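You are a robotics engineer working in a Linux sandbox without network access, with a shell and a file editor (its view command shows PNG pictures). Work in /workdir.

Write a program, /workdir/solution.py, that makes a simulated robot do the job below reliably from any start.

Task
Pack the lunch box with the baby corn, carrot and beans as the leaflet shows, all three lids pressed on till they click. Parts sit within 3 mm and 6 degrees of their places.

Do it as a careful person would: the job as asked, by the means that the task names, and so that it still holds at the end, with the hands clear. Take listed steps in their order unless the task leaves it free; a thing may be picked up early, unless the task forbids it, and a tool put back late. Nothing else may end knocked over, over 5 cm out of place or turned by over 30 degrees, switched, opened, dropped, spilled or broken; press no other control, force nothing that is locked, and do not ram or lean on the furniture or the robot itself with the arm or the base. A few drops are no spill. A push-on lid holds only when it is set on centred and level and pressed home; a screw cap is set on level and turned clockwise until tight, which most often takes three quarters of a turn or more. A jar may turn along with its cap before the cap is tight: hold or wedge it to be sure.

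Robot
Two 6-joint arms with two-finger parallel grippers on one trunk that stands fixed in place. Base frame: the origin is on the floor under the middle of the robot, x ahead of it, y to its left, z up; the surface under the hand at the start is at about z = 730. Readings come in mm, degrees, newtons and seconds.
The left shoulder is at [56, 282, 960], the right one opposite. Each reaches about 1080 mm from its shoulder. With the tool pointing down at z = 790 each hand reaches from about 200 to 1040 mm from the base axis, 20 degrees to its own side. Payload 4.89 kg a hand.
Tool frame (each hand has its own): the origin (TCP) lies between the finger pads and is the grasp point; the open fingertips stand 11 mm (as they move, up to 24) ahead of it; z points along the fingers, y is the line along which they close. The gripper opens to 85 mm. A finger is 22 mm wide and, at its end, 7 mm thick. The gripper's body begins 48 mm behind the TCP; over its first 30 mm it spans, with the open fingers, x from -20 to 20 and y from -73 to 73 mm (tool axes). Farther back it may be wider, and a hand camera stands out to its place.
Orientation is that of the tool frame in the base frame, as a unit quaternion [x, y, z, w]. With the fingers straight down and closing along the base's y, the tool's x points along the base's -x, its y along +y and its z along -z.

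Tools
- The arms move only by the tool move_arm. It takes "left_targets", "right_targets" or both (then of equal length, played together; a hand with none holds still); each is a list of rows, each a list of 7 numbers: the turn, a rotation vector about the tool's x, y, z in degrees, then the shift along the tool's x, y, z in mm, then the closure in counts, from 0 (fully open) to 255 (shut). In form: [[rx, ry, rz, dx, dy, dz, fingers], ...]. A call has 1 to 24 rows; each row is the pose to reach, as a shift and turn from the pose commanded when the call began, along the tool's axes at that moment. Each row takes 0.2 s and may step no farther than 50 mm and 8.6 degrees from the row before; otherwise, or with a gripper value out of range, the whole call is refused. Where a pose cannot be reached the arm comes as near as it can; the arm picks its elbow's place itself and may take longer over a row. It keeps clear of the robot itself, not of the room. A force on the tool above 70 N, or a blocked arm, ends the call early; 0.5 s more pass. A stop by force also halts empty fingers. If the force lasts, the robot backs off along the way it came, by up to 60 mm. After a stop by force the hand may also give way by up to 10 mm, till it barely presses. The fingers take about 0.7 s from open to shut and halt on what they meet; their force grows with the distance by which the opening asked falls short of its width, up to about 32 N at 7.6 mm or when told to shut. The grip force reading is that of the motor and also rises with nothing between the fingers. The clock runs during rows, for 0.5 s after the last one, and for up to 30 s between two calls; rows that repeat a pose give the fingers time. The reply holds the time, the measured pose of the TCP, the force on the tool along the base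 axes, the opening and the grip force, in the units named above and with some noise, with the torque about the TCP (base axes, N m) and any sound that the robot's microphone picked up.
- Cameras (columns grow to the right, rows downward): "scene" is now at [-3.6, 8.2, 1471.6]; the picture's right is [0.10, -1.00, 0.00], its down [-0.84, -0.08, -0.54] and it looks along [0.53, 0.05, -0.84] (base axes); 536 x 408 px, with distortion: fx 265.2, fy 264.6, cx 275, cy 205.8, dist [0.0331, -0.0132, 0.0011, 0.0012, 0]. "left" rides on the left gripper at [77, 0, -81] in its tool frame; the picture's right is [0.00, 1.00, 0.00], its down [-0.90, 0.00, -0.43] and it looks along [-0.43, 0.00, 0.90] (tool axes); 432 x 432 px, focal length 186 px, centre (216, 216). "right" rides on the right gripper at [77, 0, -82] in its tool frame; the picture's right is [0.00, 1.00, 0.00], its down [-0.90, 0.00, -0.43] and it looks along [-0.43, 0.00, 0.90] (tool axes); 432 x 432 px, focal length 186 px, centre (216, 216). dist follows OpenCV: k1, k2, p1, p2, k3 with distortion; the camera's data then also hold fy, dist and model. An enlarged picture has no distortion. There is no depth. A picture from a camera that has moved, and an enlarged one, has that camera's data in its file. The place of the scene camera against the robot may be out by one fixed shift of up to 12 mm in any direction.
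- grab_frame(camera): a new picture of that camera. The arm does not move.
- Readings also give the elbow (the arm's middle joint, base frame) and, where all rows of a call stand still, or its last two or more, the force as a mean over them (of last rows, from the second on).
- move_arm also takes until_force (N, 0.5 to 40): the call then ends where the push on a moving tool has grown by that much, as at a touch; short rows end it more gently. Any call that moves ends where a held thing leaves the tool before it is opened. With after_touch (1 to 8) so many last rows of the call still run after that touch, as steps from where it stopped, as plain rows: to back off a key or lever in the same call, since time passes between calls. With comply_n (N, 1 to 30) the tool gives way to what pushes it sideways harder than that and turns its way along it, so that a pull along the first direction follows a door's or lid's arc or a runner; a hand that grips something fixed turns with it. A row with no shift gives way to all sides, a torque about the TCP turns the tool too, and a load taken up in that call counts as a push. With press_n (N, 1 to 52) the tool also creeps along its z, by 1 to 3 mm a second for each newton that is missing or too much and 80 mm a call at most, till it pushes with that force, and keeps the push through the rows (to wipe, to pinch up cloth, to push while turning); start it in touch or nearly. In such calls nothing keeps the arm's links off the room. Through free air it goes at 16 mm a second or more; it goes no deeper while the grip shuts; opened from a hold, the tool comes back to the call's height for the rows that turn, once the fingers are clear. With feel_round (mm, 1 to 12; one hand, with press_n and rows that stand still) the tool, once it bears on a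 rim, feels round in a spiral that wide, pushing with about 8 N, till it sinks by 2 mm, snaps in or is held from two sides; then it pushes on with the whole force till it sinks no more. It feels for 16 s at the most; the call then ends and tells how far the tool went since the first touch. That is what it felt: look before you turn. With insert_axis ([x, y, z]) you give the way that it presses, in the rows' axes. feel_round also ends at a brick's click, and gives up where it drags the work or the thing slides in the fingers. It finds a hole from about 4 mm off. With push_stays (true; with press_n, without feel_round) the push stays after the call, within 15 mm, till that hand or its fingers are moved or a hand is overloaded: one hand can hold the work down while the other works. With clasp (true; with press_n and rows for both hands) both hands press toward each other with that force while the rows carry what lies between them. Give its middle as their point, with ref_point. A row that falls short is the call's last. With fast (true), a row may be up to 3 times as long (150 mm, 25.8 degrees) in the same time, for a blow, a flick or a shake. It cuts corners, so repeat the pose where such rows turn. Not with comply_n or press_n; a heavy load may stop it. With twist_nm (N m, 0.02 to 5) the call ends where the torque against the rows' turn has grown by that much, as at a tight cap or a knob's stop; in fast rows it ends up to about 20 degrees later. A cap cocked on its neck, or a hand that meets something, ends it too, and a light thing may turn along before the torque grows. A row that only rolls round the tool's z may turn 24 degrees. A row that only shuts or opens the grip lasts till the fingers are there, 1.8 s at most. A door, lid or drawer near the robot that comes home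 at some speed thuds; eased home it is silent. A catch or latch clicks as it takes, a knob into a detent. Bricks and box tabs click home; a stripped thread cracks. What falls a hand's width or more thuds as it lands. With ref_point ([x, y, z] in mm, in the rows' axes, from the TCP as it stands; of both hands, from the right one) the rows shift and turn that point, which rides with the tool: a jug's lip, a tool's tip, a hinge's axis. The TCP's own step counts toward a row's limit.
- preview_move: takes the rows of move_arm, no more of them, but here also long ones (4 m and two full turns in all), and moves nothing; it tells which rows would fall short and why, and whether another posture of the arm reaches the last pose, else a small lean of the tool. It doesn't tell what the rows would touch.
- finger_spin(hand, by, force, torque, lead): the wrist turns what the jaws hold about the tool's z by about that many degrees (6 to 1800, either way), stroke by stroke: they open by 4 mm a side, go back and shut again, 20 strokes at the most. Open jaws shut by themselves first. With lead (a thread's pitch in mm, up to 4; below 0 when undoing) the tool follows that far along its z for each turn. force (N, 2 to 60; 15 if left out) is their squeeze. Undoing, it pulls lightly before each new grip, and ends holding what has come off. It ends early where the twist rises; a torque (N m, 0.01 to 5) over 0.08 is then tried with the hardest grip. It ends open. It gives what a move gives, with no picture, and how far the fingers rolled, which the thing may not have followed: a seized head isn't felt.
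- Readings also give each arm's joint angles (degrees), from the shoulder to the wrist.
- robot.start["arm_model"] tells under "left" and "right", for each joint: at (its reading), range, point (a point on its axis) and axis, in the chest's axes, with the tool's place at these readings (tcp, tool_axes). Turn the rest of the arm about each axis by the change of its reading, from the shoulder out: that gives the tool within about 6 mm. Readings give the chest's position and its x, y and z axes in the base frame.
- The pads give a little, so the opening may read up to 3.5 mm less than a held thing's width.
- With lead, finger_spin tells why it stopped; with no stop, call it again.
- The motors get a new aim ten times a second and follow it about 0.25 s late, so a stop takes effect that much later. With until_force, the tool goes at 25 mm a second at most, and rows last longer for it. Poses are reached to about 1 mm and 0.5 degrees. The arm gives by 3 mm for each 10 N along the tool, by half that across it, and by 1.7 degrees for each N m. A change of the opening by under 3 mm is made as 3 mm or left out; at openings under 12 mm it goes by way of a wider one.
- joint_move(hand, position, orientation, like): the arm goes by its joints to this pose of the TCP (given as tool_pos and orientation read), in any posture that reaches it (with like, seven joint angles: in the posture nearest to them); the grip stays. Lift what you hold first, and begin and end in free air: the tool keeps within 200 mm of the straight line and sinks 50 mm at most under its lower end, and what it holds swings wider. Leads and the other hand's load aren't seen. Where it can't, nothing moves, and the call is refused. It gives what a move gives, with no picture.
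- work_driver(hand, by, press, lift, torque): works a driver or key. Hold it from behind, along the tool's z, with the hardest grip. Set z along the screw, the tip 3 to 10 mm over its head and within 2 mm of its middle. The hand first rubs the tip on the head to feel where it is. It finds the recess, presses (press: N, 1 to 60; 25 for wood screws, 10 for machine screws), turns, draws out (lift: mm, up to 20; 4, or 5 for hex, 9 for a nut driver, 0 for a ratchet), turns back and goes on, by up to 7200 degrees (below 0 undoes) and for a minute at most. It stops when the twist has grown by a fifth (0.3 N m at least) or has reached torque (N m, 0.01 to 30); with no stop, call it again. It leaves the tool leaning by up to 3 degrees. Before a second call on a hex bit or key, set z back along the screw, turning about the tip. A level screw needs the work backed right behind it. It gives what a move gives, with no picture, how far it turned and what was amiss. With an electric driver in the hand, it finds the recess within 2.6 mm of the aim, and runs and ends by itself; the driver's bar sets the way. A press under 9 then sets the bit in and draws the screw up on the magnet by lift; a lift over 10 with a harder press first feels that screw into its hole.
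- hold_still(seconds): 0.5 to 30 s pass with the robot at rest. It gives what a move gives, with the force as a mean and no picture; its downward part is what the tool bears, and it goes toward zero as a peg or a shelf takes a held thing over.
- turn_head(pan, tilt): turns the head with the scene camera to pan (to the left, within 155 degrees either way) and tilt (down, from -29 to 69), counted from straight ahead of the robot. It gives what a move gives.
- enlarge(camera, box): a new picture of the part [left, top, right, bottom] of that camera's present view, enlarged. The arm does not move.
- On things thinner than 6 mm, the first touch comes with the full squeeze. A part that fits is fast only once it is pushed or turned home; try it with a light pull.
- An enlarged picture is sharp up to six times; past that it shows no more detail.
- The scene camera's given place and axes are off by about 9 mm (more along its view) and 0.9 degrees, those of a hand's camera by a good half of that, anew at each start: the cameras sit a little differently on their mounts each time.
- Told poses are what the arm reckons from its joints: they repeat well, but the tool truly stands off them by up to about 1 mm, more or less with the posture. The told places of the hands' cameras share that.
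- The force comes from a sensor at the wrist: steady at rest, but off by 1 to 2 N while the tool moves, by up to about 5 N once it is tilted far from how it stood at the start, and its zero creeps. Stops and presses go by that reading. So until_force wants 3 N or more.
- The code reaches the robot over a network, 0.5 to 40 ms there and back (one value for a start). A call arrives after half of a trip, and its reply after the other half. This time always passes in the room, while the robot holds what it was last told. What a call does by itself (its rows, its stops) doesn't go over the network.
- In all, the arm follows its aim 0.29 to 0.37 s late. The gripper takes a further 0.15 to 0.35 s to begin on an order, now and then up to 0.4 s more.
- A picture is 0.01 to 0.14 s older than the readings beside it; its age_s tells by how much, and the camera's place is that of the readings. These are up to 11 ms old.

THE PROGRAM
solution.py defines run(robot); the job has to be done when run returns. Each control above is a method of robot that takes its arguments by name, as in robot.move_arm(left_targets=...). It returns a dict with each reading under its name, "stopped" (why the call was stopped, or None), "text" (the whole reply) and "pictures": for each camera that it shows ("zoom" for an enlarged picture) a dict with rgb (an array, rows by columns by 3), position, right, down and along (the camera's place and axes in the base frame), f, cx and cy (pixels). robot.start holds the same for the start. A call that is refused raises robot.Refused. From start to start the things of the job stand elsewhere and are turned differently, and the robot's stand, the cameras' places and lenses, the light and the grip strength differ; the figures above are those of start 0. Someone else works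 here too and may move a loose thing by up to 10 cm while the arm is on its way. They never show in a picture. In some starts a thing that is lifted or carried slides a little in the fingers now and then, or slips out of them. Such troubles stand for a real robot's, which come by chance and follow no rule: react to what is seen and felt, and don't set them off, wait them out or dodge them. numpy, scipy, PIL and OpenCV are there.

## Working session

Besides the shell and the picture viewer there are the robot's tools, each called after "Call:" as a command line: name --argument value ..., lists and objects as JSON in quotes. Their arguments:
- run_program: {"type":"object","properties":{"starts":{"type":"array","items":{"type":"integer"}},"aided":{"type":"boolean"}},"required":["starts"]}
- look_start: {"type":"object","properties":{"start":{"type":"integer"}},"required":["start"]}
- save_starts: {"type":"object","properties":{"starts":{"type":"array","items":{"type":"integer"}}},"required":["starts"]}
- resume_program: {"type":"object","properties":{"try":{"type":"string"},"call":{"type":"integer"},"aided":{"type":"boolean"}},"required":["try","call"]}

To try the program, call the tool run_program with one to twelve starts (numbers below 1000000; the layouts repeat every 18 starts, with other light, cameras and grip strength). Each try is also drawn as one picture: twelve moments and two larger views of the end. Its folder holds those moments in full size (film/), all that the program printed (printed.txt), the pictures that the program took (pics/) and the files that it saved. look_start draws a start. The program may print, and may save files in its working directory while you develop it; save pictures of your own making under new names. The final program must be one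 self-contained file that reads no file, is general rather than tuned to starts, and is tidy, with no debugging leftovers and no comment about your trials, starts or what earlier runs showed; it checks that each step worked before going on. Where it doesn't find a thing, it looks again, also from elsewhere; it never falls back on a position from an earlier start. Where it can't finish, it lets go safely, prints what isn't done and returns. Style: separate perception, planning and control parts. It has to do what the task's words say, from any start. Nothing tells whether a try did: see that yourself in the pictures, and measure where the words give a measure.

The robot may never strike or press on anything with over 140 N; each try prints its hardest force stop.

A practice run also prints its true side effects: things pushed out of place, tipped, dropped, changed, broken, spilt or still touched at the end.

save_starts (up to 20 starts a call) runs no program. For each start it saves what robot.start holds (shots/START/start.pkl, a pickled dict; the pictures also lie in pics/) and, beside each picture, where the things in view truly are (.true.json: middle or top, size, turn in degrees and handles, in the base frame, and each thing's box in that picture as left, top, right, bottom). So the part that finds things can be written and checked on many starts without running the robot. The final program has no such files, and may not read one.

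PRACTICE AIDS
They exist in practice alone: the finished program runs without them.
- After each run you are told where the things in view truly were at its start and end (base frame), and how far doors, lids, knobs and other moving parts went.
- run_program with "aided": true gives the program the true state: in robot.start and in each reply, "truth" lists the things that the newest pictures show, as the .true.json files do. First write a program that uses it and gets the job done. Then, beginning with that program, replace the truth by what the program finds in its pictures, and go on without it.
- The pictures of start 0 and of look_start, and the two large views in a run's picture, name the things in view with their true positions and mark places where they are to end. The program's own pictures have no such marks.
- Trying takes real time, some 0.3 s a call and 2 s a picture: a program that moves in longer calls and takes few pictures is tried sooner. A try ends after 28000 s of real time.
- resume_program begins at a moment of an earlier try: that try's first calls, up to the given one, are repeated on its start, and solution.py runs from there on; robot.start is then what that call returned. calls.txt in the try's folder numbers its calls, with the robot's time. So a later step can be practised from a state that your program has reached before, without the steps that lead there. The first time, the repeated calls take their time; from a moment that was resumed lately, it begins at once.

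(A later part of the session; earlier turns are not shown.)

```bash
cd /workdir && cat src/00_head.py src/05_parts.py src/10_perception.py
```

```text
"""Packs the lunch box as its leaflet shows and presses the three lids on till they click.

Units are mm, degrees and newtons. A pose is a 4x4 matrix in the base frame. The pose of a
hand is that of its tool turned upright: z points away from the fingers, which close along y,
and the camera rides on the -x side.
"""
import re
from collections import Counter
from contextlib import suppress
from copy import copy
from dataclasses import dataclass
from itertools import combinations, groupby, islice, product

import cv2
import numpy as np
from scipy import ndimage
from scipy.optimize import least_squares
from scipy.spatial.transform import Rotation


class Setback(Exception):
    """A step did not work; it may work when it is tried afresh."""


# ---------------------------------------------------------------------------------- geometry

def frame(x=0.0, y=0.0, z=0.0, yaw=0.0, pitch=0.0, roll=0.0):
    """The pose with this origin, turned about z, then its own y, then its own x."""
    angles = np.radians([yaw, pitch, roll])
    (ca, cb, cc), (sa, sb, sc) = np.cos(angles), np.sin(angles)
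    return np.array([[ca * cb, ca * sb * sc - sa * cc, ca * sb * cc + sa * sc, x],
                     [sa * cb, sa * sb * sc + ca * cc, sa * sb * cc - ca * sc, y],
                     [-sb, cb * sc, cb * cc, z],
                     [0.0, 0.0, 0.0, 1.0]])


def coords(pose):
    """The six arguments of frame() that give this pose."""
    angles = [np.arctan2(pose[1, 0], pose[0, 0]), -np.arcsin(np.clip(pose[2, 0], -1, 1)),
              np.arctan2(pose[2, 1], pose[2, 2])]
    return np.r_[pose[:3, 3], np.degrees(angles)]


def inverse(pose):
    return np.linalg.inv(pose)


def apply(pose, points):
    return np.asarray(points) @ pose[:3, :3].T + pose[:3, 3]


def raised(pose, by):
    return frame(z=by) @ pose


def at_height(pose, z):
    return raised(pose, z - pose[2, 3])


def levelled(pose):
    return frame(*coords(pose)[:4])


def tilt(pose):
    return float(np.degrees(np.arccos(np.clip(pose[2, 2], -1, 1))))


def apart(a, b):
    """The level distance between two poses."""
    return float(np.hypot(*(a[:2, 3] - b[:2, 3])))


def wrapped(angle, period=360.0):
    return (angle + period / 2) % period - period / 2


HALF_TURN = frame(yaw=180)
UPRIGHT = frame(pitch=180)      # from a tool's frame to its hand's, and back


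# ------------------------------------------------------------------- the parts and their places

TABLE_Z, BOARD_Z, RIM_Z = 730.0, 742.0, 786.0
FULL_OPENING, FINGER_WIDTH, FINGER_THICKNESS = 85.2, 22.0, 6.5
LET_GO = 4.0                    # the fingers open by this much to let a part go
CAMERA_SPOT = (-77.0, 0.0, 81.0)
PARTITION_Y = -54.5


def slab(length, width, bottom, top, corner=0.0):
    """The corner points of an upright block, its upright edges rounded with this radius."""
    ring = [(sx * (length / 2 - corner) + corner * np.cos(angle),
             sy * (width / 2 - corner) + corner * np.sin(angle))
            for quarter, (sx, sy) in enumerate([(1, 1), (-1, 1), (-1, -1), (1, -1)])
            for angle in np.radians(90 * quarter + np.linspace(0, 90, 4 if corner else 1))]
    return np.array([(x, y, z) for z in (bottom, top) for x, y in ring])


def grid(length, width, z):
    """Points that cover a level rectangle."""
    xs, ys = (np.linspace(-side / 2, side / 2, 2 + int(side / 4)) for side in (length, width))
    return np.array(list(product(xs, ys, [z])))


def bevelled(length, width, height, bevel):
    return np.vstack([slab(length, width, bevel - height / 2, height / 2 - bevel),
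                      slab(length - 2 * bevel, width - 2 * bevel, -height / 2, height / 2)])


def turned(profile, sides=12):
    """Points on a body that is round about x; the profile holds pairs of x and radius."""
    angles = np.arange(sides) * 2 * np.pi / sides
    return np.array([(x, r * np.cos(a), r * np.sin(a)) for x, r in profile for a in angles])


def tapered(length, thick, thin):
    """Points on a stick along x whose section is a square with blunt corners."""
    section = np.vstack([slab(0, 1, -0.35, 0.35), slab(0, 0.7, -0.5, 0.5)])
    return np.vstack([section * thick - (length / 2, 0, 0), section * thin + (length / 2, 0, 0)])


def disc(profile):
    """Points on a body that is round about z."""
    return turned(profile, 36)[:, [1, 2, 0]]


@dataclass(frozen=True, eq=False)
class Kind:
    """A sort of thing. Its origin is its middle, and the fingers take it across its y.

    A block is given by the x and y of its middle, the z of its top, its length and its width.
    """
    name: str
    tint: str
    size: tuple
    shape: np.ndarray       # points whose outline is what a camera sees in that tint
    spread: tuple           # how far its z, yaw, pitch and roll may lie from a first guess
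    period: float = 180.0   # it looks the same after this turn about z
    dim_foot: bool = False  # only its top edges show sharply
    fringe: "Kind" = None   # a second outline of it, in another tint
    girth: float = 0.0      # the opening of fingers that hold it
    taper: float = 0.0      # how much less that is for each mm toward its tip, by which it is put in
    bite: float = 0.0       # the z down to which the fingertips take it
    lever: float = 0.0      # it is taken this far from its middle
    rolls: bool = False     # its section is an octagon
    body: tuple = ()        # its blocks, unless it is a single one
    holder: tuple = ()      # the blocks of the rack or rest in which it is laid out
    perch: float = 0.0      # how far above the board that holds it

    @property
    def round(self):
        return self.size[0] == self.size[1]

    @property
    def food(self):
        return self in FOODS

    @property
    def thin(self):
        """Whether the fingertips ride over it unless they rest on the surface."""
        return self.size[2] < 5

    @property
    def postures(self):
        """The kinds as which it may be found."""
        return (DIVIDER, FLAT_DIVIDER) if self.name == DIVIDER.name else (self,)

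    @property
    def overhang(self):
        """How far it sticks out from the fingers that hold it."""
        return self.size[0] / 2 + self.lever

    @property
    def face(self):
        """The width of the face on which it lies."""
        return self.width_at(self.girth / 2)

    def width_at(self, z):
        return min(self.girth, np.sqrt(2) * self.girth - 2 * z) if self.rolls else self.girth

    @property
    def blocks(self):
        if self.rolls:
            return [(0, 0, z, self.size[0], self.width_at(z)) for z in np.linspace(0.2, 0.5, 4) * self.girth]
        return self.body or [(0, 0, self.size[2] / 2, *self.size[:2])]

    @property
    def resting_z(self):
        return BOARD_Z + self.perch + self.size[2] / 2


BOARD = Kind("board", "wood", (340, 800, 12), slab(337, 797, 6, 6), (0, 20, 0, 0))
BOX = Kind("box", "teal", (106, 206, 44), slab(106.3, 206.3, -19, 21.6, 6), (15, 20, 0, 0),
           dim_foot=True,
           body=((0, 0, -18, 106, 206), (0, PARTITION_Y, 12, 100, 3), (0, -78, -6, 50, 44),
                 (51.5, 0, 22, 3, 206), (-51.5, 0, 22, 3, 206),
                 (0, 101.5, 22, 106, 3), (0, -101.5, 22, 106, 3)))
SHUT_BOX = Kind("shut box", "pale teal", BOX.size, np.vstack([BOX.shape, slab(106, 206, 23, 26)]),
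                BOX.spread, dim_foot=True)
DIVIDER = Kind("divider", "white", (99, 3.6, 31), slab(99, 4, -15.5, 15.5), (0.5, 20, 0.5, 1),
               dim_foot=True, girth=3.6, bite=-0.5, holder=((0, 0, -3.5, 60, 15),))
FLAT_DIVIDER = Kind("divider", "white", (99, 31, 3.6), slab(99, 31, -1.8, 1.8), (6, 20, 10, 15),
                    girth=31, bite=-0.9, lever=30)
CORN = Kind("baby corn", "yellow", (82, 14.5, 14.4),
            turned([(-41, 6.5), (-37, 7.8), (-10, 7.7), (20, 6.4), (36, 5.1), (41, 2.1)]), (6, 20, 15, 0),
            period=360, girth=14.4, taper=0.08, bite=-2.5, lever=30, rolls=True)
CARROT = Kind("carrot", "orange", (78, 12, 12), bevelled(78, 12, 12, 0.7), (6, 20, 15, 5),
              girth=12, bite=-0.5, lever=30)
BEAN = Kind("bean", "green", (80, 10.5, 10), turned([(-40, 5.25), (40, 5.25)]), (6, 20, 15, 0),
            girth=10.2, bite=-2.2, lever=30, rolls=True)
POT_WALL = Kind("wall of the sauce pot", "white", (41, 41, 23), disc([(-11.5, 20.6), (11.5, 20.6)]), ())
POT = Kind("sauce pot", "rim", (41, 41, 23), disc([(11.5, 19.2)]), (6, 0, 20, 20), fringe=POT_WALL,
           girth=41, bite=2.5)
POT_LID = Kind("sauce pot lid", "red", (41, 41, 12), disc([(-6, 17.2), (-1, 20.6), (6, 20.6)]),
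               (6, 0, 15, 15), girth=41, bite=-1)
LID_PLATE = Kind("plate of the box lid", "pale teal", (206, 106, 4), slab(206, 106, -5.5, -1.5), ())
LID = Kind("box lid", "deep teal", (206, 106, 21), slab(184, 29, -1.5, 10.5), (4, 20, 4, 4), dim_foot=True,
           fringe=LID_PLATE, girth=29, bite=1,
           body=((0, 0, -1.5, 206, 106), (0, 13.1, 10.5, 184, 2.8), (0, -13.1, 10.5, 184, 2.8),
                 (90.6, 0, 10.5, 2.8, 29), (-90.6, 0, 10.5, 2.8, 29)))
CHOPSTICK = Kind("chopstick", "red", (170, 6.5, 7), tapered(170.3, 7.8, 5.5), (6, 20, 4, 0),
                 period=360, girth=6.5, bite=-3.2, rolls=True,
                 holder=((54, 0, -3.5, 10, 40), (-54, 0, -3.5, 10, 40)), perch=8)
COVER_CORE = Kind("core of the cover", "deep teal", (190, 35.6, 14), slab(189.4, 35.2, -7, 7), (),
                  dim_foot=True)
COVER = Kind("chopstick cover", "teal", (190, 35.6, 14), slab(190, 35.6, -7, 7), (4, 20, 3, 1),
             dim_foot=True, fringe=COVER_CORE, girth=35.6, bite=-4)
FOODS = (CORN, CARROT, BEAN)


@dataclass(frozen=True, eq=False)
class Place:
    """Where the leaflet puts a part: in the frame of the box, or of the part at its base."""
    kind: Kind
    pose: np.ndarray
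    vantage: tuple          # from this far back, to the side and up, the hand sees both part and place
    entry: float = 0.0      # the depth to which it is guided in; a part without one is laid in a row
    clicks: bool = False
    base: "Place" = None


def row(kind, middle, pitch):
    """Three pieces side by side on the box's floor; the middle one goes in last."""
    return [Place(kind, frame(0, middle + aside, kind.size[2] / 2 - 18), (0, -48 - aside, 65))
            for aside in (pitch, -pitch, 0)]


POT_PLACE = Place(POT, frame(0, -78, -6.5, yaw=-90), (-45, 0, 85), entry=40)
LID_PLACE = Place(LID, frame(z=27.5, yaw=90), (0, 120, 30), entry=6, clicks=True)
LEAFLET = [
    *(Place(DIVIDER, frame(0, y, -2.5), (35, 0, 75), entry=40) for y in (40, -10)),
    *row(CORN, 70.9, 17.2 - 0.7),   # a little closer than drawn, so the middle cob cannot roll far
    *row(CARROT, 14.8, 14.0),
    *row(BEAN, -32.6, 12.4),
    POT_PLACE,
    Place(POT_LID, frame(z=12.5), (55, 0, 45), entry=22, clicks=True, base=POT_PLACE),
    LID_PLACE,
    *(Place(CHOPSTICK, frame(0, y, 3.5, yaw=180), (0, 35, 50), base=LID_PLACE) for y in (4.7, -4.7)),
    Place(COVER, frame(z=6.5), (0, 95, 30), entry=12, clicks=True, base=LID_PLACE),
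]

# -------------------------------------------------------------------------------- perception

# For each tint: how much of it a colour holds, a damping for dark colours, and the share of
# the brightness from which a colour counts as that tint.
TINTS = {
    "teal": (lambda r, g, b: np.minimum(g, b) - r, 40, 0.11),
    "deep teal": (lambda r, g, b: np.maximum(np.minimum(g, b) - r, 0.1 * g), 5, 0.3),
    "pale teal": (lambda r, g, b: g - r, 10, 0.08),
    "green": (lambda r, g, b: np.minimum(2.2 * g - 2 * r, g - b), 15, 0.28),
    "yellow": (lambda r, g, b: g - b - np.maximum(r - g, 2 * (g - r) - 0.1 * g), 40, 0.11),
    "orange": (lambda r, g, b: np.minimum(g - b, r - g), 100, 0.15),
    "warm": (lambda r, g, b: r - b, 10, 0.05),
    "red": (lambda r, g, b: r - 2 * g + b, 30, 0.30),
    "white": (lambda r, g, b: np.minimum(r, b) - 0.7 * np.maximum(r, g), 100, 0.08),
    "wood": (lambda r, g, b: r - g, 10, 0.13),
}
BOARD_COLOUR = np.array([1.0, 0.774, 0.644])    # under white light
RIM_WIDTH = 3.0
SURE_FIT, GOOD_FIT, FAIR_FIT = 0.72, 0.55, 0.42    # shares of an outline that a picture bears out


def tint_score(colours, tint, burnt_out=0.0):
    """About +1 for colours of this tint, 0 at its border and -1 or less for others.

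    The tints of food fade in glare; they score at least `burnt_out` where a picture is overexposed.
    """
    amount, damping, border = TINTS[tint]
    red, green, blue = np.moveaxis(colours, -1, 0)
    score = amount(red, green, blue) / (colours.max(-1) + damping) / border - 1
    if tint == "orange":
        return np.maximum(score, burnt_out + np.minimum(np.minimum(red - 248, green - 205), 0) / 50)
    if tint in ("yellow", "green"):
        faded = (green > 250) & (blue < 240) if tint == "green" else (red > 248) & (green > 205)
        return np.where(faded, np.maximum(score, burnt_out), score)
    return score


def camera_pose(picture):
    left, _, right = np.linalg.svd(np.transpose([picture[k] for k in ("right", "down", "along")]))
    pose = frame(*picture["position"])
    pose[:3, :3] = left @ right
    return pose


class View:
    """A picture with the place of its camera: a mount on a carrier, which is the hand."""

    def __init__(self, picture, carrier, mount, gains=1.0):
        self.image = np.minimum(picture["rgb"] * gains / np.min(gains), 255).astype(np.float32)
        self.focal = picture["f"]
        self.centre = np.array([picture["cx"], picture["cy"]]) - 0.5
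        self.carrier = carrier
        self.camera = carrier @ mount
        self.hidden = np.zeros(self.image.shape[:2], np.uint8)

    def project(self, points):
        """The pixels of these points, and the size of a pixel there in mm."""
        local = (np.asarray(points) - self.camera[:3, 3]) @ self.camera[:3, :3]
        grain = np.maximum(local[..., 2], 1.0) / self.focal
        return local[..., :2] / grain[..., None] + self.centre, grain

    def window(self, points):
        """The square part of the picture that holds these points; None if that is all of it."""
        size = len(self.image)
        pixels = np.clip(self.project(points)[0], 0, size)
        side = int(max(np.ptp(pixels, axis=0).max(), size / 6))
        corner = (pixels.min(0) + pixels.max(0) - side) / 2
        left, top = np.clip(corner, 0, size - side).astype(int).tolist()
        return [left, top, left + side, top + side] if side < 0.92 * size else None

    def hide(self, points):
        """Marks what lies within the outline of these points as not to be looked at."""
        pixels = np.clip(self.project(points)[0], -2e4, 2e4).astype(np.int32)
        cv2.fillConvexPoly(self.hidden, cv2.convexHull(pixels), 1)

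    def sample(self, pixels):
        """The colours at a grid of pixels, and which of them can be seen."""
        u, v = np.moveaxis(pixels.astype(np.float32), -1, 0)
        colours = cv2.remap(self.image, u, v, cv2.INTER_LINEAR, borderMode=cv2.BORDER_REPLICATE)
        return colours, cv2.remap(self.hidden, u, v, cv2.INTER_NEAREST, borderValue=1) == 0
< truncated lines 342-370 >
...ng_matches(colours, seen, radius):
    """How well a thin, bright, closed ring of about this radius in cells lies round each cell."""
    light = np.log(colours.min(-1) + 20)
    ridges = cv2.morphologyEx(light, cv2.MORPH_TOPHAT, np.ones((5, 5)))
    ridges = np.clip(ridges / 0.15 - 0.2, 0, 1) * seen
    y, x = np.mgrid[-20:21, -20:21]
    band = np.clip(1 - (np.hypot(x, y) / radius - 0.93) ** 2 / 0.13, 0, 1)
    sector = np.floor(np.arctan2(y, x) / np.pi * 6) % 12
    arcs = [cv2.filter2D(ridges, -1, band * (sector == k) / radius) for k in range(12)]
    return cv2.blur(np.minimum(np.sort(arcs, 0)[:4], 1).mean(0), (3, 3)), np.zeros(light.shape)


def detect(view, kind, around, half, count):
    """Rough level poses, at the height of `around`, of up to `count` things like this kind."""
    middle, cell = frame(*around[:3, 3]), 1.5
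    colours, seen = view.plan_view(raised(middle, kind.shape[:, 2].mean()), half * 1.2 + 60, cell)
    length, width = np.ptp(kind.shape, axis=0)[:2] / cell
    if kind.tint == "rim":
        match, yaws = ring_matches(colours, seen, length / 2)
    else:
        layer = np.clip(0.5 + 1.5 * tint_score(colours, kind.tint), 0, 1) * seen
        match, yaws = block_matches(layer.astype(np.float32), length, max(width, 3))
    y, x = (np.indices(match.shape) - len(match) // 2) * cell
    match[np.maximum(abs(x), abs(y)) > half] = 0
    poses = []
    while len(poses) < count and match.max() > 0.12:
        peak = np.unravel_index(match.argmax(), match.shape)
        local = frame(x[peak], y[peak], 0, yaws[peak])
        poses.append(middle @ local)
        offsets = abs(apply(inverse(local), np.dstack([x, y, 0 * x])))
        match[(offsets[..., 0] < length * cell * 0.8) & (offsets[..., 1] < width * cell * 0.6 + 4)] = 0
    return poses


def detect_broad(views, kind, around, half):
    """The poses of broad patches with the tint and outline of this kind, the likeliest first."""
    middle, cell = frame(*around[:3, 3]), 3.0
    plans = [view.plan_view(middle, half + kind.size[1] * 0.7, cell) for view in views]
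    mask = sum(np.clip(tint_score(colours, kind.tint), -0.3, 0.3) * seen for colours, seen in plans) > 0
    mask = ndimage.binary_opening(ndimage.binary_fill_holes(ndimage.binary_closing(mask)), iterations=4)
    patches = cv2.findContours(mask.astype(np.uint8), cv2.RETR_EXTERNAL, cv2.CHAIN_APPROX_SIMPLE)[0]
    fits = []
    for centre, (across, along), yaw in map(cv2.minAreaRect, patches):
        if min(across, along) * cell > 0.8 * kind.size[0]:
            x, y = (np.array(centre) - len(mask) // 2) * cell
            rough = middle @ frame(x, y, 0, wrapped(yaw + 90 * (across > along), 180))
            fits.append(fit(kind, rough, views, (30, 30, *kind.spread), (24.0, 16.0, 8.0, 4.0, 2.0)))
    return [pose for pose, quality in sorted(fits, key=lambda f: -f[1]) if quality > 0.4]


def detect_fallen(views, box, is_free):
    """Rough poses of a divider that lies any way up in or on the box: all views show white there."""
    cell, shape = 3.0, (64, 100, 30)
    corner = box @ frame(-95, -150, -21)
    points = apply(corner, cell * np.moveaxis(np.indices(shape), 0, -1).reshape(shape[0], -1, 3))
    white = [tint_score(view.sample(view.project(points)[0])[0], "white") > 0 for view in views]
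    hull = np.mean(white, 0) ** 4 * [is_free(layer) for layer in points]
    hull = ndimage.gaussian_filter(hull.reshape(shape), 0.5)
    middles, plate = np.argwhere(hull > 0.6), grid(88, 24, 0)[::3] / cell
    if len(middles) < 20:
        return []
    middles, matches = middles[::1 + len(middles) // 800], []
    for angles in product(range(0, 180, 10), range(-45, 46, 9), range(-60, 91, 30)):
        turn = frame(0, 0, 0, *angles)
        scores = ndimage.map_coordinates(hull, (middles[:, None] + apply(turn, plate)).T, order=0).mean(0)
        matches.append((scores.max(), corner @ frame(*cell * middles[scores.argmax()]) @ turn))
    return [pose for _, pose in sorted(matches, key=lambda match: -match[0])[:10]]


def outline(view, kind, pose):
    """Points of a thing, in its own frame, along its outline, and the outward ways in the picture."""
    pixels = view.project(apply(pose, kind.shape))[0]
    corners = cv2.convexHull(pixels.astype(np.float32), returnPoints=False)[:, 0]
    points, normals = [], []
    for a, b in zip(corners, np.roll(corners, -1)):
        du, dv = pixels[b] - pixels[a]
        length = np.hypot(du, dv) + 1e-9
        count = int(np.clip(0.45 * length ** 0.75, 1, 120))
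        shares = (np.arange(count)[:, None] + 0.5) / count
        points.append(kind.shape[a] + shares * (kind.shape[b] - kind.shape[a]))
        normals.append(np.tile([dv / length, -du / length], (count, 1)))
    return np.vstack(points), np.vstack(normals)


class Trace:
    """The edges that a view shows within `reach` mm of a thing's supposed outline."""

    def __init__(self, view, kind, pose, reach):
        points, normals = outline(view, kind, pose)
        pixels, grain = view.project(apply(pose, points))
        margin = RIM_WIDTH / 2 if kind.tint == "rim" else 0.0
        stride = np.maximum((reach + margin) / grain / 14, 0.4)[:, None] * normals
        steps = np.arange(-20, 21)
        lines = pixels[:, None] + stride[:, None] * steps[:, None]
        samples = [view.sample(lines + (shift * normals[:, ::-1] * [1, -1])[:, None])
                   for shift in (-1, 0, 1)]
        colours = np.mean([sample[0] for sample in samples], 0)
        seen = samples[1][1][:, 12:29].all(1)
        step_mm = np.linalg.norm(stride, axis=1) * grain
        if kind.tint == "rim":
            strength = sharp = self.rim_strength(colours, margin / step_mm)
        else:
            score = tint_score(colours, kind.tint, burnt_out=0.45)
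            strength, sharp = self.fall(np.clip(score, -1.5, 0.8)), self.fall(score)
        within = abs(steps) * step_mm[:, None] <= np.maximum(reach, 2 * grain)[:, None]
        peak = (strength * within * (1 - (steps / 24) ** 2)).argmax(1)
        rows = np.arange(len(peak))
        weights = (np.maximum(sharp, 0) * (abs(steps - steps[peak, None]) <= 4)) ** 3 + 1e-12
        offsets = np.clip(weights @ steps / weights.sum(1), steps[peak] - 4, steps[peak] + 4)
        found = seen & (strength[rows, peak] > 0.035)
        at_end = (abs(points[:, 0]) > kind.shape[:, 0].max() - 0.5) & (not kind.round)
        self.view, self.found, self.ends = view, found[seen], (np.sign(points[:, 0]) * at_end)[seen]
        self.points, self.normals = points[found], normals[found]
        self.pixels = (pixels + stride * offsets[:, None])[found]
        blurred = kind.dim_foot & (points[:, 2] < kind.shape[:, 2].max() - 0.5)
        self.doubt = (np.hypot(0.5, 0.25 / grain) * np.where(blurred, 4, 1))[found]

    @staticmethod
    def fall(values):
        return -ndimage.gaussian_filter1d(values, 1.5, axis=1, order=1, mode="nearest")

    def rim_strength(self, colours, half_width):
        """High where the light rises half a rim before and falls half a rim after."""
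        fall = self.fall(np.log(colours.min(-1) + 20))
        rows, columns = np.indices(fall.shape)
        after, before = (np.maximum(sign * ndimage.map_coordinates(
            fall, [rows, columns + sign * half_width[:, None]], order=1), 0) for sign in (1, -1))
        return 4 * np.sqrt((after + 0.001) * (before + 0.001))

    def misses(self, pose):
        """How far each edge lies off the outline at this pose, in units of its uncertainty."""
        pixels = self.view.project(apply(pose, self.points))[0]
        return ((pixels - self.pixels) * self.normals).sum(1) / self.doubt

    def hits(self, pose):
        """Which of the outline's visible points fit this pose."""
        hits = self.found.copy()
        hits[self.found] = abs(self.misses(pose)) < 2.5
        return hits


def adjust(misses, start, spread):
    """The values, expected within `spread` of zero, that make the misses least."""
    spread = np.asarray(spread, float)
    free = spread > 0

    def filled(values):
        full = np.zeros(len(spread))
        full[free] = values
        return full

    def costs(values):
        miss = misses(filled(values))
        return np.r_[np.sign(miss) * np.sqrt(np.log1p(miss ** 2 / 3) / 2), values / spread[free]]

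    return filled(least_squares(costs, start[free], x_scale=spread[free], max_nfev=25).x)


def agreement(traces, pose):
    """The share of the visible outline that fits this pose, in the view that fits worst.

    Long sides fit wherever a thing lies along them, so it counts for less unless an end fits too.
    """
    shares = [[trace.hits(pose).sum() / max(len(trace.found), 15) for trace in group]
              for _, group in groupby(traces, key=lambda trace: trace.view)]
    ends = [np.concatenate([trace.hits(pose)[trace.ends == side] for trace in traces]) for side in (1, -1)]
    best_end = max((hits.mean() for hits in ends if len(hits) > 2), default=1.0)
    return min(0.7 * max(share) + 0.3 * min(share) for share in shares) * min(0.6 + 1.6 * best_end, 1)


def fit(kind, guess, views, spread=None, reaches=(7.0, 4.0, 2.0, 1.2)):
    """The pose near a guess at which a thing's outline fits the views, and how well it does."""
    spread = (20, 20, *kind.spread) if spread is None else spread
    change = np.zeros(6)
    for reach in reaches:
        traces = [Trace(view, part, guess @ frame(*change), reach)
                  for view in views for part in (kind, kind.fringe) if part]
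        change = adjust(lambda values: np.concatenate(
            [trace.misses(guess @ frame(*values)) for trace in traces]) / reach, change, spread)
    pose = guess @ frame(*change)
    return pose, agreement(traces, pose)


def best_fit(fits):
    return max(fits, key=lambda pose_and_quality: pose_and_quality[1], default=(None, 0.0))


def ways_to_lie(kind):
    """Changes to a rough level pose from which to begin fitting."""
    if kind is POT:
        return [frame()] + [frame(z=-4, yaw=yaw, pitch=22) for yaw in (0, 90, 180, 270)]
    shifts = (0, 9, -9) if kind.size[0] > 150 else (0,)
    return [frame(shift, yaw=yaw) for shift in shifts for yaw in np.arange(0, kind.period, 180)]


def recognise(kind, rough, views, spread=None):
    """The best fit over the ways in which a thing may lie."""
    return best_fit(fit(kind, rough @ way, views, spread) for way in ways_to_lie(kind))


def shows_colour(view, kind, pose):
    """Whether a piece of food shows some colour of its own, and not just glare."""
    length, width, height = 0.75 * np.array(kind.size)
    points = apply(pose, [grid(length, width, z) for z in np.linspace(-0.5, 0.5, 4) * height])
    colours, seen = view.sample(view.project(points)[0])
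    tinted = tint_score(colours, "green" if kind is BEAN else "warm") > 0
    return (tinted & seen).sum() > 0.15 * seen.sum()


def identify(kind, rough, views, spread=None):
    """Recognises a thing in sharp views. Food has to show colour and fit better than other food."""
    pose, quality = recognise(kind, rough, views, spread)
    if kind.food and not shows_colour(views[0], kind, pose):
        return pose, 0.0
    for rival in FOODS if kind.food else ():
        lying = raised(levelled(pose), (rival.size[2] - kind.size[2]) / 2)
        if rival is not kind and recognise(rival, lying, views, spread)[1] > quality:
            return pose, 0.0
    return pose, quality


def find_row(views, kind, middle):
    """The poses of the pieces that lie flat, side by side, round a pose; the plainest first."""
    askew = np.degrees(kind.girth / kind.size[0])
    fits = [fit(kind, middle @ frame(0, y, 0, yaw), views[-1:], (10, 10, 0, 15, 0, 0), (6.0, 3.0, 1.2))
            for y in np.linspace(-1.5, 1.5, 9) * kind.girth for yaw in (0, askew, -askew)]
    poses = []
    for pose, quality in sorted(fits, key=lambda f: -f[1]):
        beside = [abs((inverse(other) @ pose)[1, 3]) / kind.girth for other in (middle, *poses)]
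        if quality > 0.35 and beside[0] < 1.65 and min(beside[1:], default=1) > 0.75:
            poses.append(pose)
    return [pose for pose in poses if fit(kind, pose, views, (5, 5, 8, 2, 0, 0))[0][2, 3] < pose[2, 3] + 5]


def calibrate(views, mount, box):
    """The camera's true mount and the box's pose from several views, and how well they fit."""
    def box_at(values):
        for view in views:
            view.camera = view.carrier @ mount @ frame(*values[6:])
        return box @ frame(*values[:6])

    def misses(values):
        pose = box_at(values)
        return np.concatenate([trace.misses(pose) for trace in traces]) / reach

    change = np.zeros(12)
    for reach in (14.0, 8.0, 4.0, 2.0, 1.2):
        traces = [Trace(view, BOX, box_at(change), reach) for view in views]
        change = adjust(misses, change, (30, 30, 0.1, 10, 0, 0, 6, 6, 15, 0.7, 0.7, 0.7))
    return mount @ frame(*change[6:]), box_at(change), agreement(traces, box_at(change))


def face_box(views, box):
    """The box's pose, turned so that the wall before the pot's pocket lies on its -y side."""
    def ridge(view, pose):
        x, y = np.meshgrid(np.arange(-40.0, 40.0), PARTITION_Y + np.array([-3, 0, 3]))
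        colours, seen = view.sample(view.project(apply(pose, np.dstack([x, y, 0 * x + 12])))[0])
        before, top, behind = np.log(colours.sum(-1) + 30)
        return np.clip(np.minimum(top - before, top - behind), 0, 0.2) @ seen.all(0)

    return max(box, box @ HALF_TURN, key=lambda pose: sum(ridge(view, pose) for view in views))


def rough_balance(picture):
    """Gains that make the brighter half of a picture nearly grey."""
    colours = picture["rgb"].reshape(-1, 3) + 1.0
    colours = colours[colours.min(1) >= np.median(colours.min(1))]
    gains = 1 / np.median(colours / colours[:, :1], 0)
    return gains / gains.mean()


def white_balance(views, box):
    """Gains that give the board round the box the colour that it has under white light."""
    around = apply(box, [slab(BOX.size[0] + gap, BOX.size[1] + gap, -22, -22, 60)
                         for gap in range(70, 110, 4)])
    samples = [view.sample(view.project(around)[0]) for view in views]
    colours = np.vstack([colours[seen] for colours, seen in samples]) + 1
    gains = BOARD_COLOUR / np.median(colours / colours[:, :1], 0)
    return gains / gains.mean()


def finger_shapes(width):
    """Points round each finger and its links, in the hand's frame."""
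    inner, tip = width / 2 - 1, fingertip(width) + 1.5
    section = [(12.5, inner, -tip), (12.5, inner + 10, -tip), (14, inner + 18, 12 - tip),
               (12.5, inner, 38 - tip), (21, inner + 36, 48 - tip), (21, inner + 36, 75)]
    finger = np.array([(sign * x, y, z) for x, y, z in section for sign in (1, -1)])
    return [finger, finger * [1, -1, 1], slab(44, 90, 44, 75)]


def fingertip(width):
    """How far the fingertips stand ahead of the grasp point at this opening."""
    return float(np.interp(width, [0, 20, 41, 60, 85], [24.3, 24, 22, 18.5, 11]))
```

```bash
cd /workdir && cat src/20_planning.py
```

```text
# ---------------------------------------------------------------------------------- planning

PUSH_GAP = 10.0         # a finger gets down between two pieces that lie this far apart
MOST_SLANT = 34.0       # a piece that is set down on one end slants by this much at most
BEARING = 2.0           # and that end is aimed so far under the floor, so that it surely rests on it


@dataclass(eq=False)
class Thing:
    kind: Kind
    pose: np.ndarray
    quality: float = 1.0    # how well it fitted when it was sighted
    tries: int = 0
    grasps: tuple = ()      # those that were tried on it


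@dataclass(eq=False)
class Grasp:
    hand: np.ndarray
    girth: float
    opening: float
    cost: float


@dataclass(eq=False)
class Stroke:
    """A sideways move of the hand that shifts a piece."""
    start: np.ndarray
    end: np.ndarray
    opening: float
    bears: bool = False     # the fingertips bear on what is under them
    brisk: bool = False     # slow fingertips would only slide over it

    def room(self, obstacles):
        """How far the fingers keep from these obstacles on their way."""
        fingers = finger_undersides(self.opening, self.opening) + (0, 0, 1.2 * self.bears)
        first, last = apply(self.start, fingers), apply(self.end, fingers)
        shares = np.linspace(0, 1, 3 + int(apart(self.start, self.end) / 3))[:, None, None]
        room = obstacles.clearance(first)
        if room < 0.5:
            return room
        return obstacles.clearance((first + (last - first) * shares).reshape(-1, 3))


class Layout:
    """What is known of the things on the table."""

    def __init__(self):
        self.box = self.board = None
        self.loose, self.holders = [], []
        self.packed = {}        # for each filled place, its part's pose in the box's frame

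    @property
    def shell(self):
        return SHUT_BOX if LID_PLACE in self.packed else BOX

    def target(self, place):
        return self.box @ self.packed.get(place.base, frame()) @ place.pose

    def part_at(self, place):
        return Thing(place.kind, self.box @ self.packed[place])

    def pack(self, place, pose):
        self.packed[place] = inverse(self.box) @ pose

    def unpack(self, place):
        self.loose.append(self.part_at(place))
        del self.packed[place]

    def supposing(self, kind, poses):
        """A copy in which the packed parts of this kind are those with these places and poses."""
        other = copy(self)
        other.packed = {place: pose for place, pose in self.packed.items() if place.kind is not kind}
        for place, pose in poses:
            other.pack(place, pose)
        return other

    def error(self, place):
        """The pose of a packed part in the frame of its place."""
        return inverse(self.target(place)) @ self.part_at(place).pose

    def things(self, but=None):
        return ([thing for thing in self.loose if thing is not but]
                + [self.part_at(place) for place in self.packed if place is not but])

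    def lying(self, kind):
        return [thing for thing in self.loose if thing.kind in kind.postures]

    def filled(self, kind):
        return [place for place in LEAFLET if place.kind is kind and place in self.packed]

    def middle(self, kind):
        return np.mean([self.target(place) for place in LEAFLET if place.kind is kind], axis=0)

    def wanted(self, kind):
        return sum(place.kind is kind and place not in self.packed for place in LEAFLET)

    def in_its_row(self, thing):
        x, y, z, yaw, _, _ = coords(inverse(self.middle(thing.kind)) @ thing.pose)
        return (abs(x) < 10 and abs(y) < 1.6 * thing.kind.girth and abs(z) < 3
                and abs(wrapped(yaw, thing.kind.period)) < 20)

    def in_the_way(self, thing):
        """Whether a loose thing lies in the box or across its rim."""
        points = apply(inverse(self.box) @ thing.pose, grid(*thing.kind.size[:2], 0))
        return (abs(points) < np.divide(BOX.size, 2) - 2)[:, :2].all(1).any()

    def beyond_board(self, point):
        """How far a point lies outside the board's outline; negative within it."""
        return float((abs(apply(inverse(self.board), point)) - np.divide(BOARD.size, 2))[:2].max())

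    def obstacles(self, but=None):
        things = [Thing(BOARD, self.board), Thing(BOX, self.box), *self.things(but)]
        return Obstacles([(thing.pose, thing.kind.blocks) for thing in things] + self.holders)

    def taken(self, thing):
        """Whether a thing or rack of another kind is known to stand where this one was sighted."""
        groups = [(other.pose, other.kind.blocks) for other in [Thing(BOX, self.box), *self.loose]
                  if other.kind not in thing.kind.postures]
        own_holder = thing.kind.postures[0].holder
        groups += [(pose, blocks) for pose, blocks in self.holders if blocks is not own_holder]
        return Obstacles(groups).clearance(at_height(thing.pose, BOARD_Z)[None, :3, 3]) < 2


class Obstacles:
    """Blocks that reach down to the table."""

    def __init__(self, groups):
        blocks = [(pose, block) for pose, group in groups for block in group]
        self.into = np.array([inverse(pose @ frame(*block[:3])) for pose, block in blocks])
        self.half = np.array([(block[3] / 2, block[4] / 2, 0) for _, block in blocks])

    def distances(self, points):
        local = self.into[:, :3, :3] @ points.T + self.into[:, :3, 3:]
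        local[:, :2] = abs(local[:, :2])
        return np.minimum((local - self.half[..., None]).max(1).min(0), points[:, 2] - TABLE_Z)

    def clearance(self, points):
        return self.distances(points).min()


def surroundings(kind, pose, margin=15.0):
    length, width, height = kind.size
    return apply(pose, slab(length + 2 * margin, width + 2 * margin, -height / 2, height / 2))


def rested(kind, pose):
    """A measured pose, made exact if the thing lies flat on the table, the board or its holder."""
    heights = surroundings(kind, pose, 0)[:4, 2]
    for surface in (TABLE_Z, BOARD_Z, BOARD_Z + kind.perch):
        if abs(heights.mean() - surface) < 2.7 and np.ptp(heights) < 6:
            return at_height(levelled(pose), surface + kind.size[2] / 2)
    return pose


def posture_of(plate):
    """The posture that a divider with this pose of its faces comes nearest to, and its pose as such."""
    options = [(DIVIDER if roll % 180 else FLAT_DIVIDER, plate @ frame(roll=roll)) for roll in range(0, 360, 90)]
    return min(options, key=lambda option: tilt(option[1]))


def finger_undersides(opening, girth):
    """Points on the faces of the fingers that look down, in the hand's frame."""
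    profile = [(share * FINGER_THICKNESS, 0) for share in (0, 0.5, 1)]
    profile += [(8.5, 6), (10.6, 6), (12, 8), (14, 12)]
    profile += [(out, 24.5 + 0.75 * out) for out in range(17, 33, 3)] + [(40, 68)]
    xs = np.linspace(-0.5, 0.5, 9) * FINGER_WIDTH
    return np.array([(x, side * (opening / 2 + out), up - fingertip(girth))
                     for x, (out, up), side in product(xs, profile, (1, -1))])


def holds_on(thing):
    """The frames at which the fingers could close on a thing, each with its girth and a cost."""
    kind, pose = thing.kind, thing.pose
    if kind.round:
        uphill = np.degrees(np.arctan2(pose[2, 1], pose[2, 0]))
        yaws = (uphill, uphill + 180) if tilt(pose) > 8 else range(0, 360, 20)
        return [(pose @ frame(yaw=yaw), kind.girth, 0.0) for yaw in yaws]
    holds = []
    for way, x in product((1, -1), range(-36, 37, 6)):
        holds.append((pose @ frame(x, yaw=90 - 90 * way), kind.girth - kind.taper * max(x, 0),
                      abs(way * x - kind.lever) / 8 + 3 * (way < 0 < kind.taper)))
    if kind.size[0] < FULL_OPENING:
        deeper = 2 - kind.size[2] / 2 - kind.bite
        holds += [(pose @ frame(0, shift, deeper, yaw), kind.size[0], 6 + (shift / 6) ** 2)
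                  for yaw in (90, -90) for shift in np.arange(-12, 13, 1.5)]
    return holds


def plan_grasps(thing, layout, obstacles):
    """The grasps of a thing that leave the fingers clear of all else, the best first."""
    grasps = []
    for centre, girth, cost in holds_on(thing):
        x, y, z, yaw, pitch, roll = coords(centre)
        sag = girth / 2 * abs(np.sin(np.radians(roll)))
        aims = [(frame(x, y, z - sag, yaw, lean), abs(pitch - lean) / 8) for lean in {pitch, 0.0}]
        if thing.kind is DIVIDER and abs(roll) > 8:
            aims = [(centre, 0.0)]
        for (aim, effort), lift, margin in product(aims, {0, 1.8, max(sag, 1.8)}, (6, 3.5, 2)):
            hand = aim @ frame(z=thing.kind.bite + lift + fingertip(girth))
            opening = min(girth + 2 * margin, FULL_OPENING)
            room = min(obstacles.clearance(apply(hand, finger_undersides(width, girth)))
                       for width in (opening, girth))
            camera_out = max(layout.beyond_board(apply(hand, CAMERA_SPOT)), 0)
            if room > 0.8:
                grasps.append(Grasp(hand, girth, opening, cost + effort + lift
                                    + 4 / margin - 3 * min(room, 2.4) + camera_out / 100))
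    return sorted(grasps, key=lambda grasp: grasp.cost)


def plan_shove(thing, layout):
    """The shortest stroke that pushes a thing to where the fingers can get at it."""
    kind, obstacles, opening = thing.kind, layout.obstacles(but=thing), 12.0
    length, width, height = kind.size
    core = apply(thing.pose, grid(length - 6, width - 6, 3 - height / 2))
    floor = at_height(levelled(thing.pose), surroundings(kind, thing.pose, 0)[:, 2].min())
    faces = (frame(-FINGER_WIDTH / 2), frame(-FINGER_THICKNESS - opening / 2, yaw=90))
    farthest_out = max(layout.beyond_board(thing.pose[:3, 3]) + 20, -width)
    for distance, yaw in product((15, 30, 50, 75, 100), (90, -90, 0, 180)):
        depth = width if yaw % 180 else length
        side = floor @ frame(yaw=yaw) @ frame(-depth / 2, 0, fingertip(opening))
        way = side[:3, 0] * distance
        moved = Thing(kind, frame(*way) @ thing.pose)
        if layout.beyond_board(moved.pose[:3, 3]) >= farthest_out:
            continue
        if any(obstacles.clearance(core + way * share) <= 0 for share in np.linspace(0.1, 1, 12)):
            continue
        touches = (side @ frame(0, aside, up) @ face
                   for up, aside, face in product((1, 2.5, 4), (0, 5, -5, 10, -10), faces))
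        strokes = (Stroke(frame(*-3 * side[:3, 0]) @ touch, frame(*way) @ touch, opening, kind.thin)
                   for touch in touches)
        stroke = next((stroke for stroke in strokes if stroke.room(obstacles) > 0.8), None)
        grasps = plan_grasps(moved, layout, obstacles) if stroke else []
        if any(grasp.opening > grasp.girth + 6 for grasp in grasps):
            return stroke
    return None


def hold_of(thing, hand):
    """The pose of a thing in the hand that has closed on it, which centres and squares it."""
    x, _, z, yaw, _, _ = coords(inverse(hand) @ thing.pose)
    up = (inverse(hand) @ thing.pose)[:3, 2]
    square = 0 if thing.kind.round else 90 * round(yaw / 90)
    return frame(x, 0, z, pitch=np.degrees(np.arctan2(up[0], up[2]))) @ frame(yaw=square)


def well_held(held):
    """Whether a thing sits in the hand so that it can go into its place like this."""
    kind, (x, _, z, yaw, _, _) = held.kind, coords(held.pose)
    depth = z + kind.bite + fingertip(kind.girth)
    slack = kind.size[0] / (9 if kind.food else 6)
    return (held.quality > FAIR_FIT and abs(x + kind.lever) < slack and abs(depth) < 7
            and tilt(held.pose) < 7 and abs(wrapped(yaw, 360 if kind.taper else 180)) < 45)


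def drooped(held, sag):
    """The pose of a held piece whose free end hangs lower by this much."""
    pivot = frame(z=held.pose[2, 3])
    return pivot @ frame(pitch=-np.degrees(sag / held.kind.overhang)) @ inverse(pivot) @ held.pose


def ways_up(kind, target, hand):
    """Poses of a hand from which a piece falls onto its target; food stays on its free end at first."""
    foot = frame(*target[:3, 3], coords(hand)[3]) @ frame(-kind.size[0] / 2, 0, -kind.size[2] / 2)
    pose = hand
    for slant in np.arange(0, MOST_SLANT * kind.food, 0.5):
        turn = foot @ frame(pitch=-slant) @ inverse(foot)
        pose = raised(turn @ hand, foot[2, 3] - BEARING - apply(turn @ target, kind.shape)[:, 2].min())
        yield pose
    for up in np.arange(0, 40, 0.5):
        yield raised(pose, up)


def plan_release(hand, girth, place, layout):
    """Where to let a piece go that the fingers cannot take right down to its place in a row.

    Food can be pushed outward afterwards, so it is let go nearer to the row's middle if the
    fingers get lower there.
    """
    kind, obstacles, target = place.kind, layout.obstacles(), layout.target(place)
    fingers = np.vstack([finger_undersides(width, girth) for width in (girth, girth + LET_GO)])
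    flanks = slab(0.8 * kind.size[0], kind.girth, 0, 0)
    to_middle = (inverse(target) @ layout.middle(kind))[1, 3]
    leeway = min(abs(to_middle), 2 * abs(to_middle) - girth - PUSH_GAP if layout.filled(kind) else np.inf)
    options = []
    for shift in np.arange(-2.5, max(leeway, 2.5) + 0.1, 0.5) if kind.food else (0,):
        aside = frame(*target[:3, 1] * np.copysign(1, to_middle) * shift)
        room = obstacles.clearance(apply(aside @ target, flanks))
        clear = (pose for pose in ways_up(kind, aside @ target, aside @ hand)
                 if room > -1.5 and obstacles.clearance(apply(pose, fingers)) >= 1.3)
        options += [(pose[2, 3] + abs(shift) / 2 - 4 * min(room, 1.5), pose) for pose in islice(clear, 1)]
    if not options:
        raise Setback(f"the place of the {kind.name} is blocked")
    return min(options, key=lambda option: option[0])[1]


def sideways_errors(kind, error):
    """How far the two ends of a piece lie to the side of its place."""
    return apply(error, [(side * kind.size[0] / 3, 0, 0) for side in (1, -1)])[:, 1]


def misfit(error):
    """A part's error as a share of what the task allows."""
    x, y, _, yaw, _, _ = coords(error)
    return max(np.hypot(x, y) / 3, abs(yaw) / 6)


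def plan_push(place, layout):
    """The stroke with which one finger's pad slides a piece to its place, if there is room."""
    kind, obstacles = place.kind, layout.obstacles(but=place)
    front, back = sideways_errors(kind, layout.error(place))
    way = -np.copysign(1, front + back)
    along = kind.size[0] / 3 * way * (back - front) / max(abs(front) + abs(back), 0.1)
    heading = frame(along, yaw=90 - 90 * way)
    first, last = layout.part_at(place).pose @ heading, layout.target(place) @ heading
    best, best_score = None, -np.inf
    for tip, gap, roll, opening in product(np.linspace(-1.5, kind.size[2] / 2 - 1.6, 5), (2, 1.2, 0.6),
                                           (0, 7, 14, 21), range(25, 86, 5)):
        if gap - tip / 8 - roll / 30 > best_score:
            contact = frame(0, -kind.width_at(tip) / 2, tip, roll=roll)
            pad = contact @ frame(0, opening / 2, fingertip(opening))
            stroke = Stroke(first @ frame(0, -gap) @ pad, last @ pad, opening)
            room = min(stroke.room(obstacles), gap)
            if room > 0.5 and room - tip / 8 - roll / 30 > best_score:
                best, best_score = stroke, room - tip / 8 - roll / 30
    return best


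def plan_roll(place, layout):
    """The stroke with which one fingertip, bearing on a piece, rolls it over by one face."""
    kind, obstacles = place.kind, layout.obstacles(but=place)
    toward_place = frame(yaw=180 * (layout.error(place)[1, 3] > 0))
    top = layout.part_at(place).pose @ frame(z=kind.size[2] / 2) @ toward_place
    for behind, roll, opening in product((4, 3, 2, 1, 0), (3, 8, 14), range(25, 86, 5)):
        tip = frame(0, -behind, roll=-roll) @ frame(0, -opening / 2, fingertip(opening))
        stroke = Stroke(top @ tip, top @ frame(0, 2 * kind.face) @ tip, opening, bears=True, brisk=True)
        if stroke.room(obstacles) > 0.8:
            return stroke
    return None


def lasting_error(place, layout):
    """How far to the side of its place a piece stays, even if it is pushed."""
    aside = abs(layout.error(place)[1, 3])
    return min(aside, 1.0) if aside < 1 or plan_push(place, layout) else aside


def allot(kind, poses, layout):
    """The layout with these pieces at the places that suit them; the middle is left for the last."""
    def cost(option):
        last = row_places[-1] in option.packed
        return sum(lasting_error(place, option) + abs(option.error(place)[1, 3]) / 30
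                   for place in option.filled(kind)) + 2 * last

    across = layout.middle(kind)[:3, 1]
    row_places = [place for place in LEAFLET if place.kind is kind]
    places = sorted(row_places, key=lambda place: layout.target(place)[:3, 3] @ across)
    poses = sorted(poses, key=lambda pose: pose[:3, 3] @ across)
    return min((layout.supposing(kind, zip(chosen, poses)) for chosen in combinations(places, len(poses))),
               key=cost)


def worth_rolling(place, layout):
    """Whether a piece ends nearer to its place for being rolled over by one face."""
    kind, aside = place.kind, layout.error(place)[1, 3]
    poses = {other: layout.part_at(other).pose for other in layout.filled(kind)}
    poses[place] = poses[place] @ frame(0, -np.copysign(kind.face, aside))
    after = layout.supposing(kind, poses.items())
    return kind.rolls and abs(aside) > 2.2 and lasting_error(place, after) < abs(aside) - 1


def plan_nudge(kind, layout, fussy):
    """The next stroke that tidies a row, if one is called for and can be made."""
    for place in sorted(layout.filled(kind), key=lambda place: -misfit(layout.error(place))):
        _, aside, _, yaw, _, _ = abs(coords(layout.error(place)))
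        most_aside, most_yaw = (0.9, 2.6) if fussy else (1.7, 4.2)
        stroke = (aside > most_aside or yaw > most_yaw) and plan_push(place, layout)
        stroke = stroke or (worth_rolling(place, layout) and plan_roll(place, layout))
        if stroke:
            return stroke
    return None


def free_spots(thing, layout):
    """Poses on the board where a thing can be laid down and taken afresh, the nearest first.

    One that was not seen well in the hand may stick out either way, and gets more room if there is any.
    """
    obstacles = layout.obstacles(but=thing)
    length, width, height = thing.kind.size
    yaws = coords(thing.pose)[3] + np.array([0, 45, -45, 90])
    spots = [frame(*apply(layout.board, (u, v, 0))[:2], BOARD_Z + height / 2, yaw)
             for u, v, yaw in product(range(-120, 121, 20), range(-340, 341, 20), yaws)]
    for room in (2 * length, length) if thing.quality < FAIR_FIT else (length,):
        footprint = grid(room + 44, width + 60, 2 - height / 2)
        for spot in sorted(spots, key=lambda spot: apart(spot, thing.pose)):
            on_board = max(map(layout.beyond_board, apply(spot, slab(room, width, 0, 0)))) < -15
            if on_board and obstacles.clearance(apply(spot, footprint)) > 1:
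                yield spot
```

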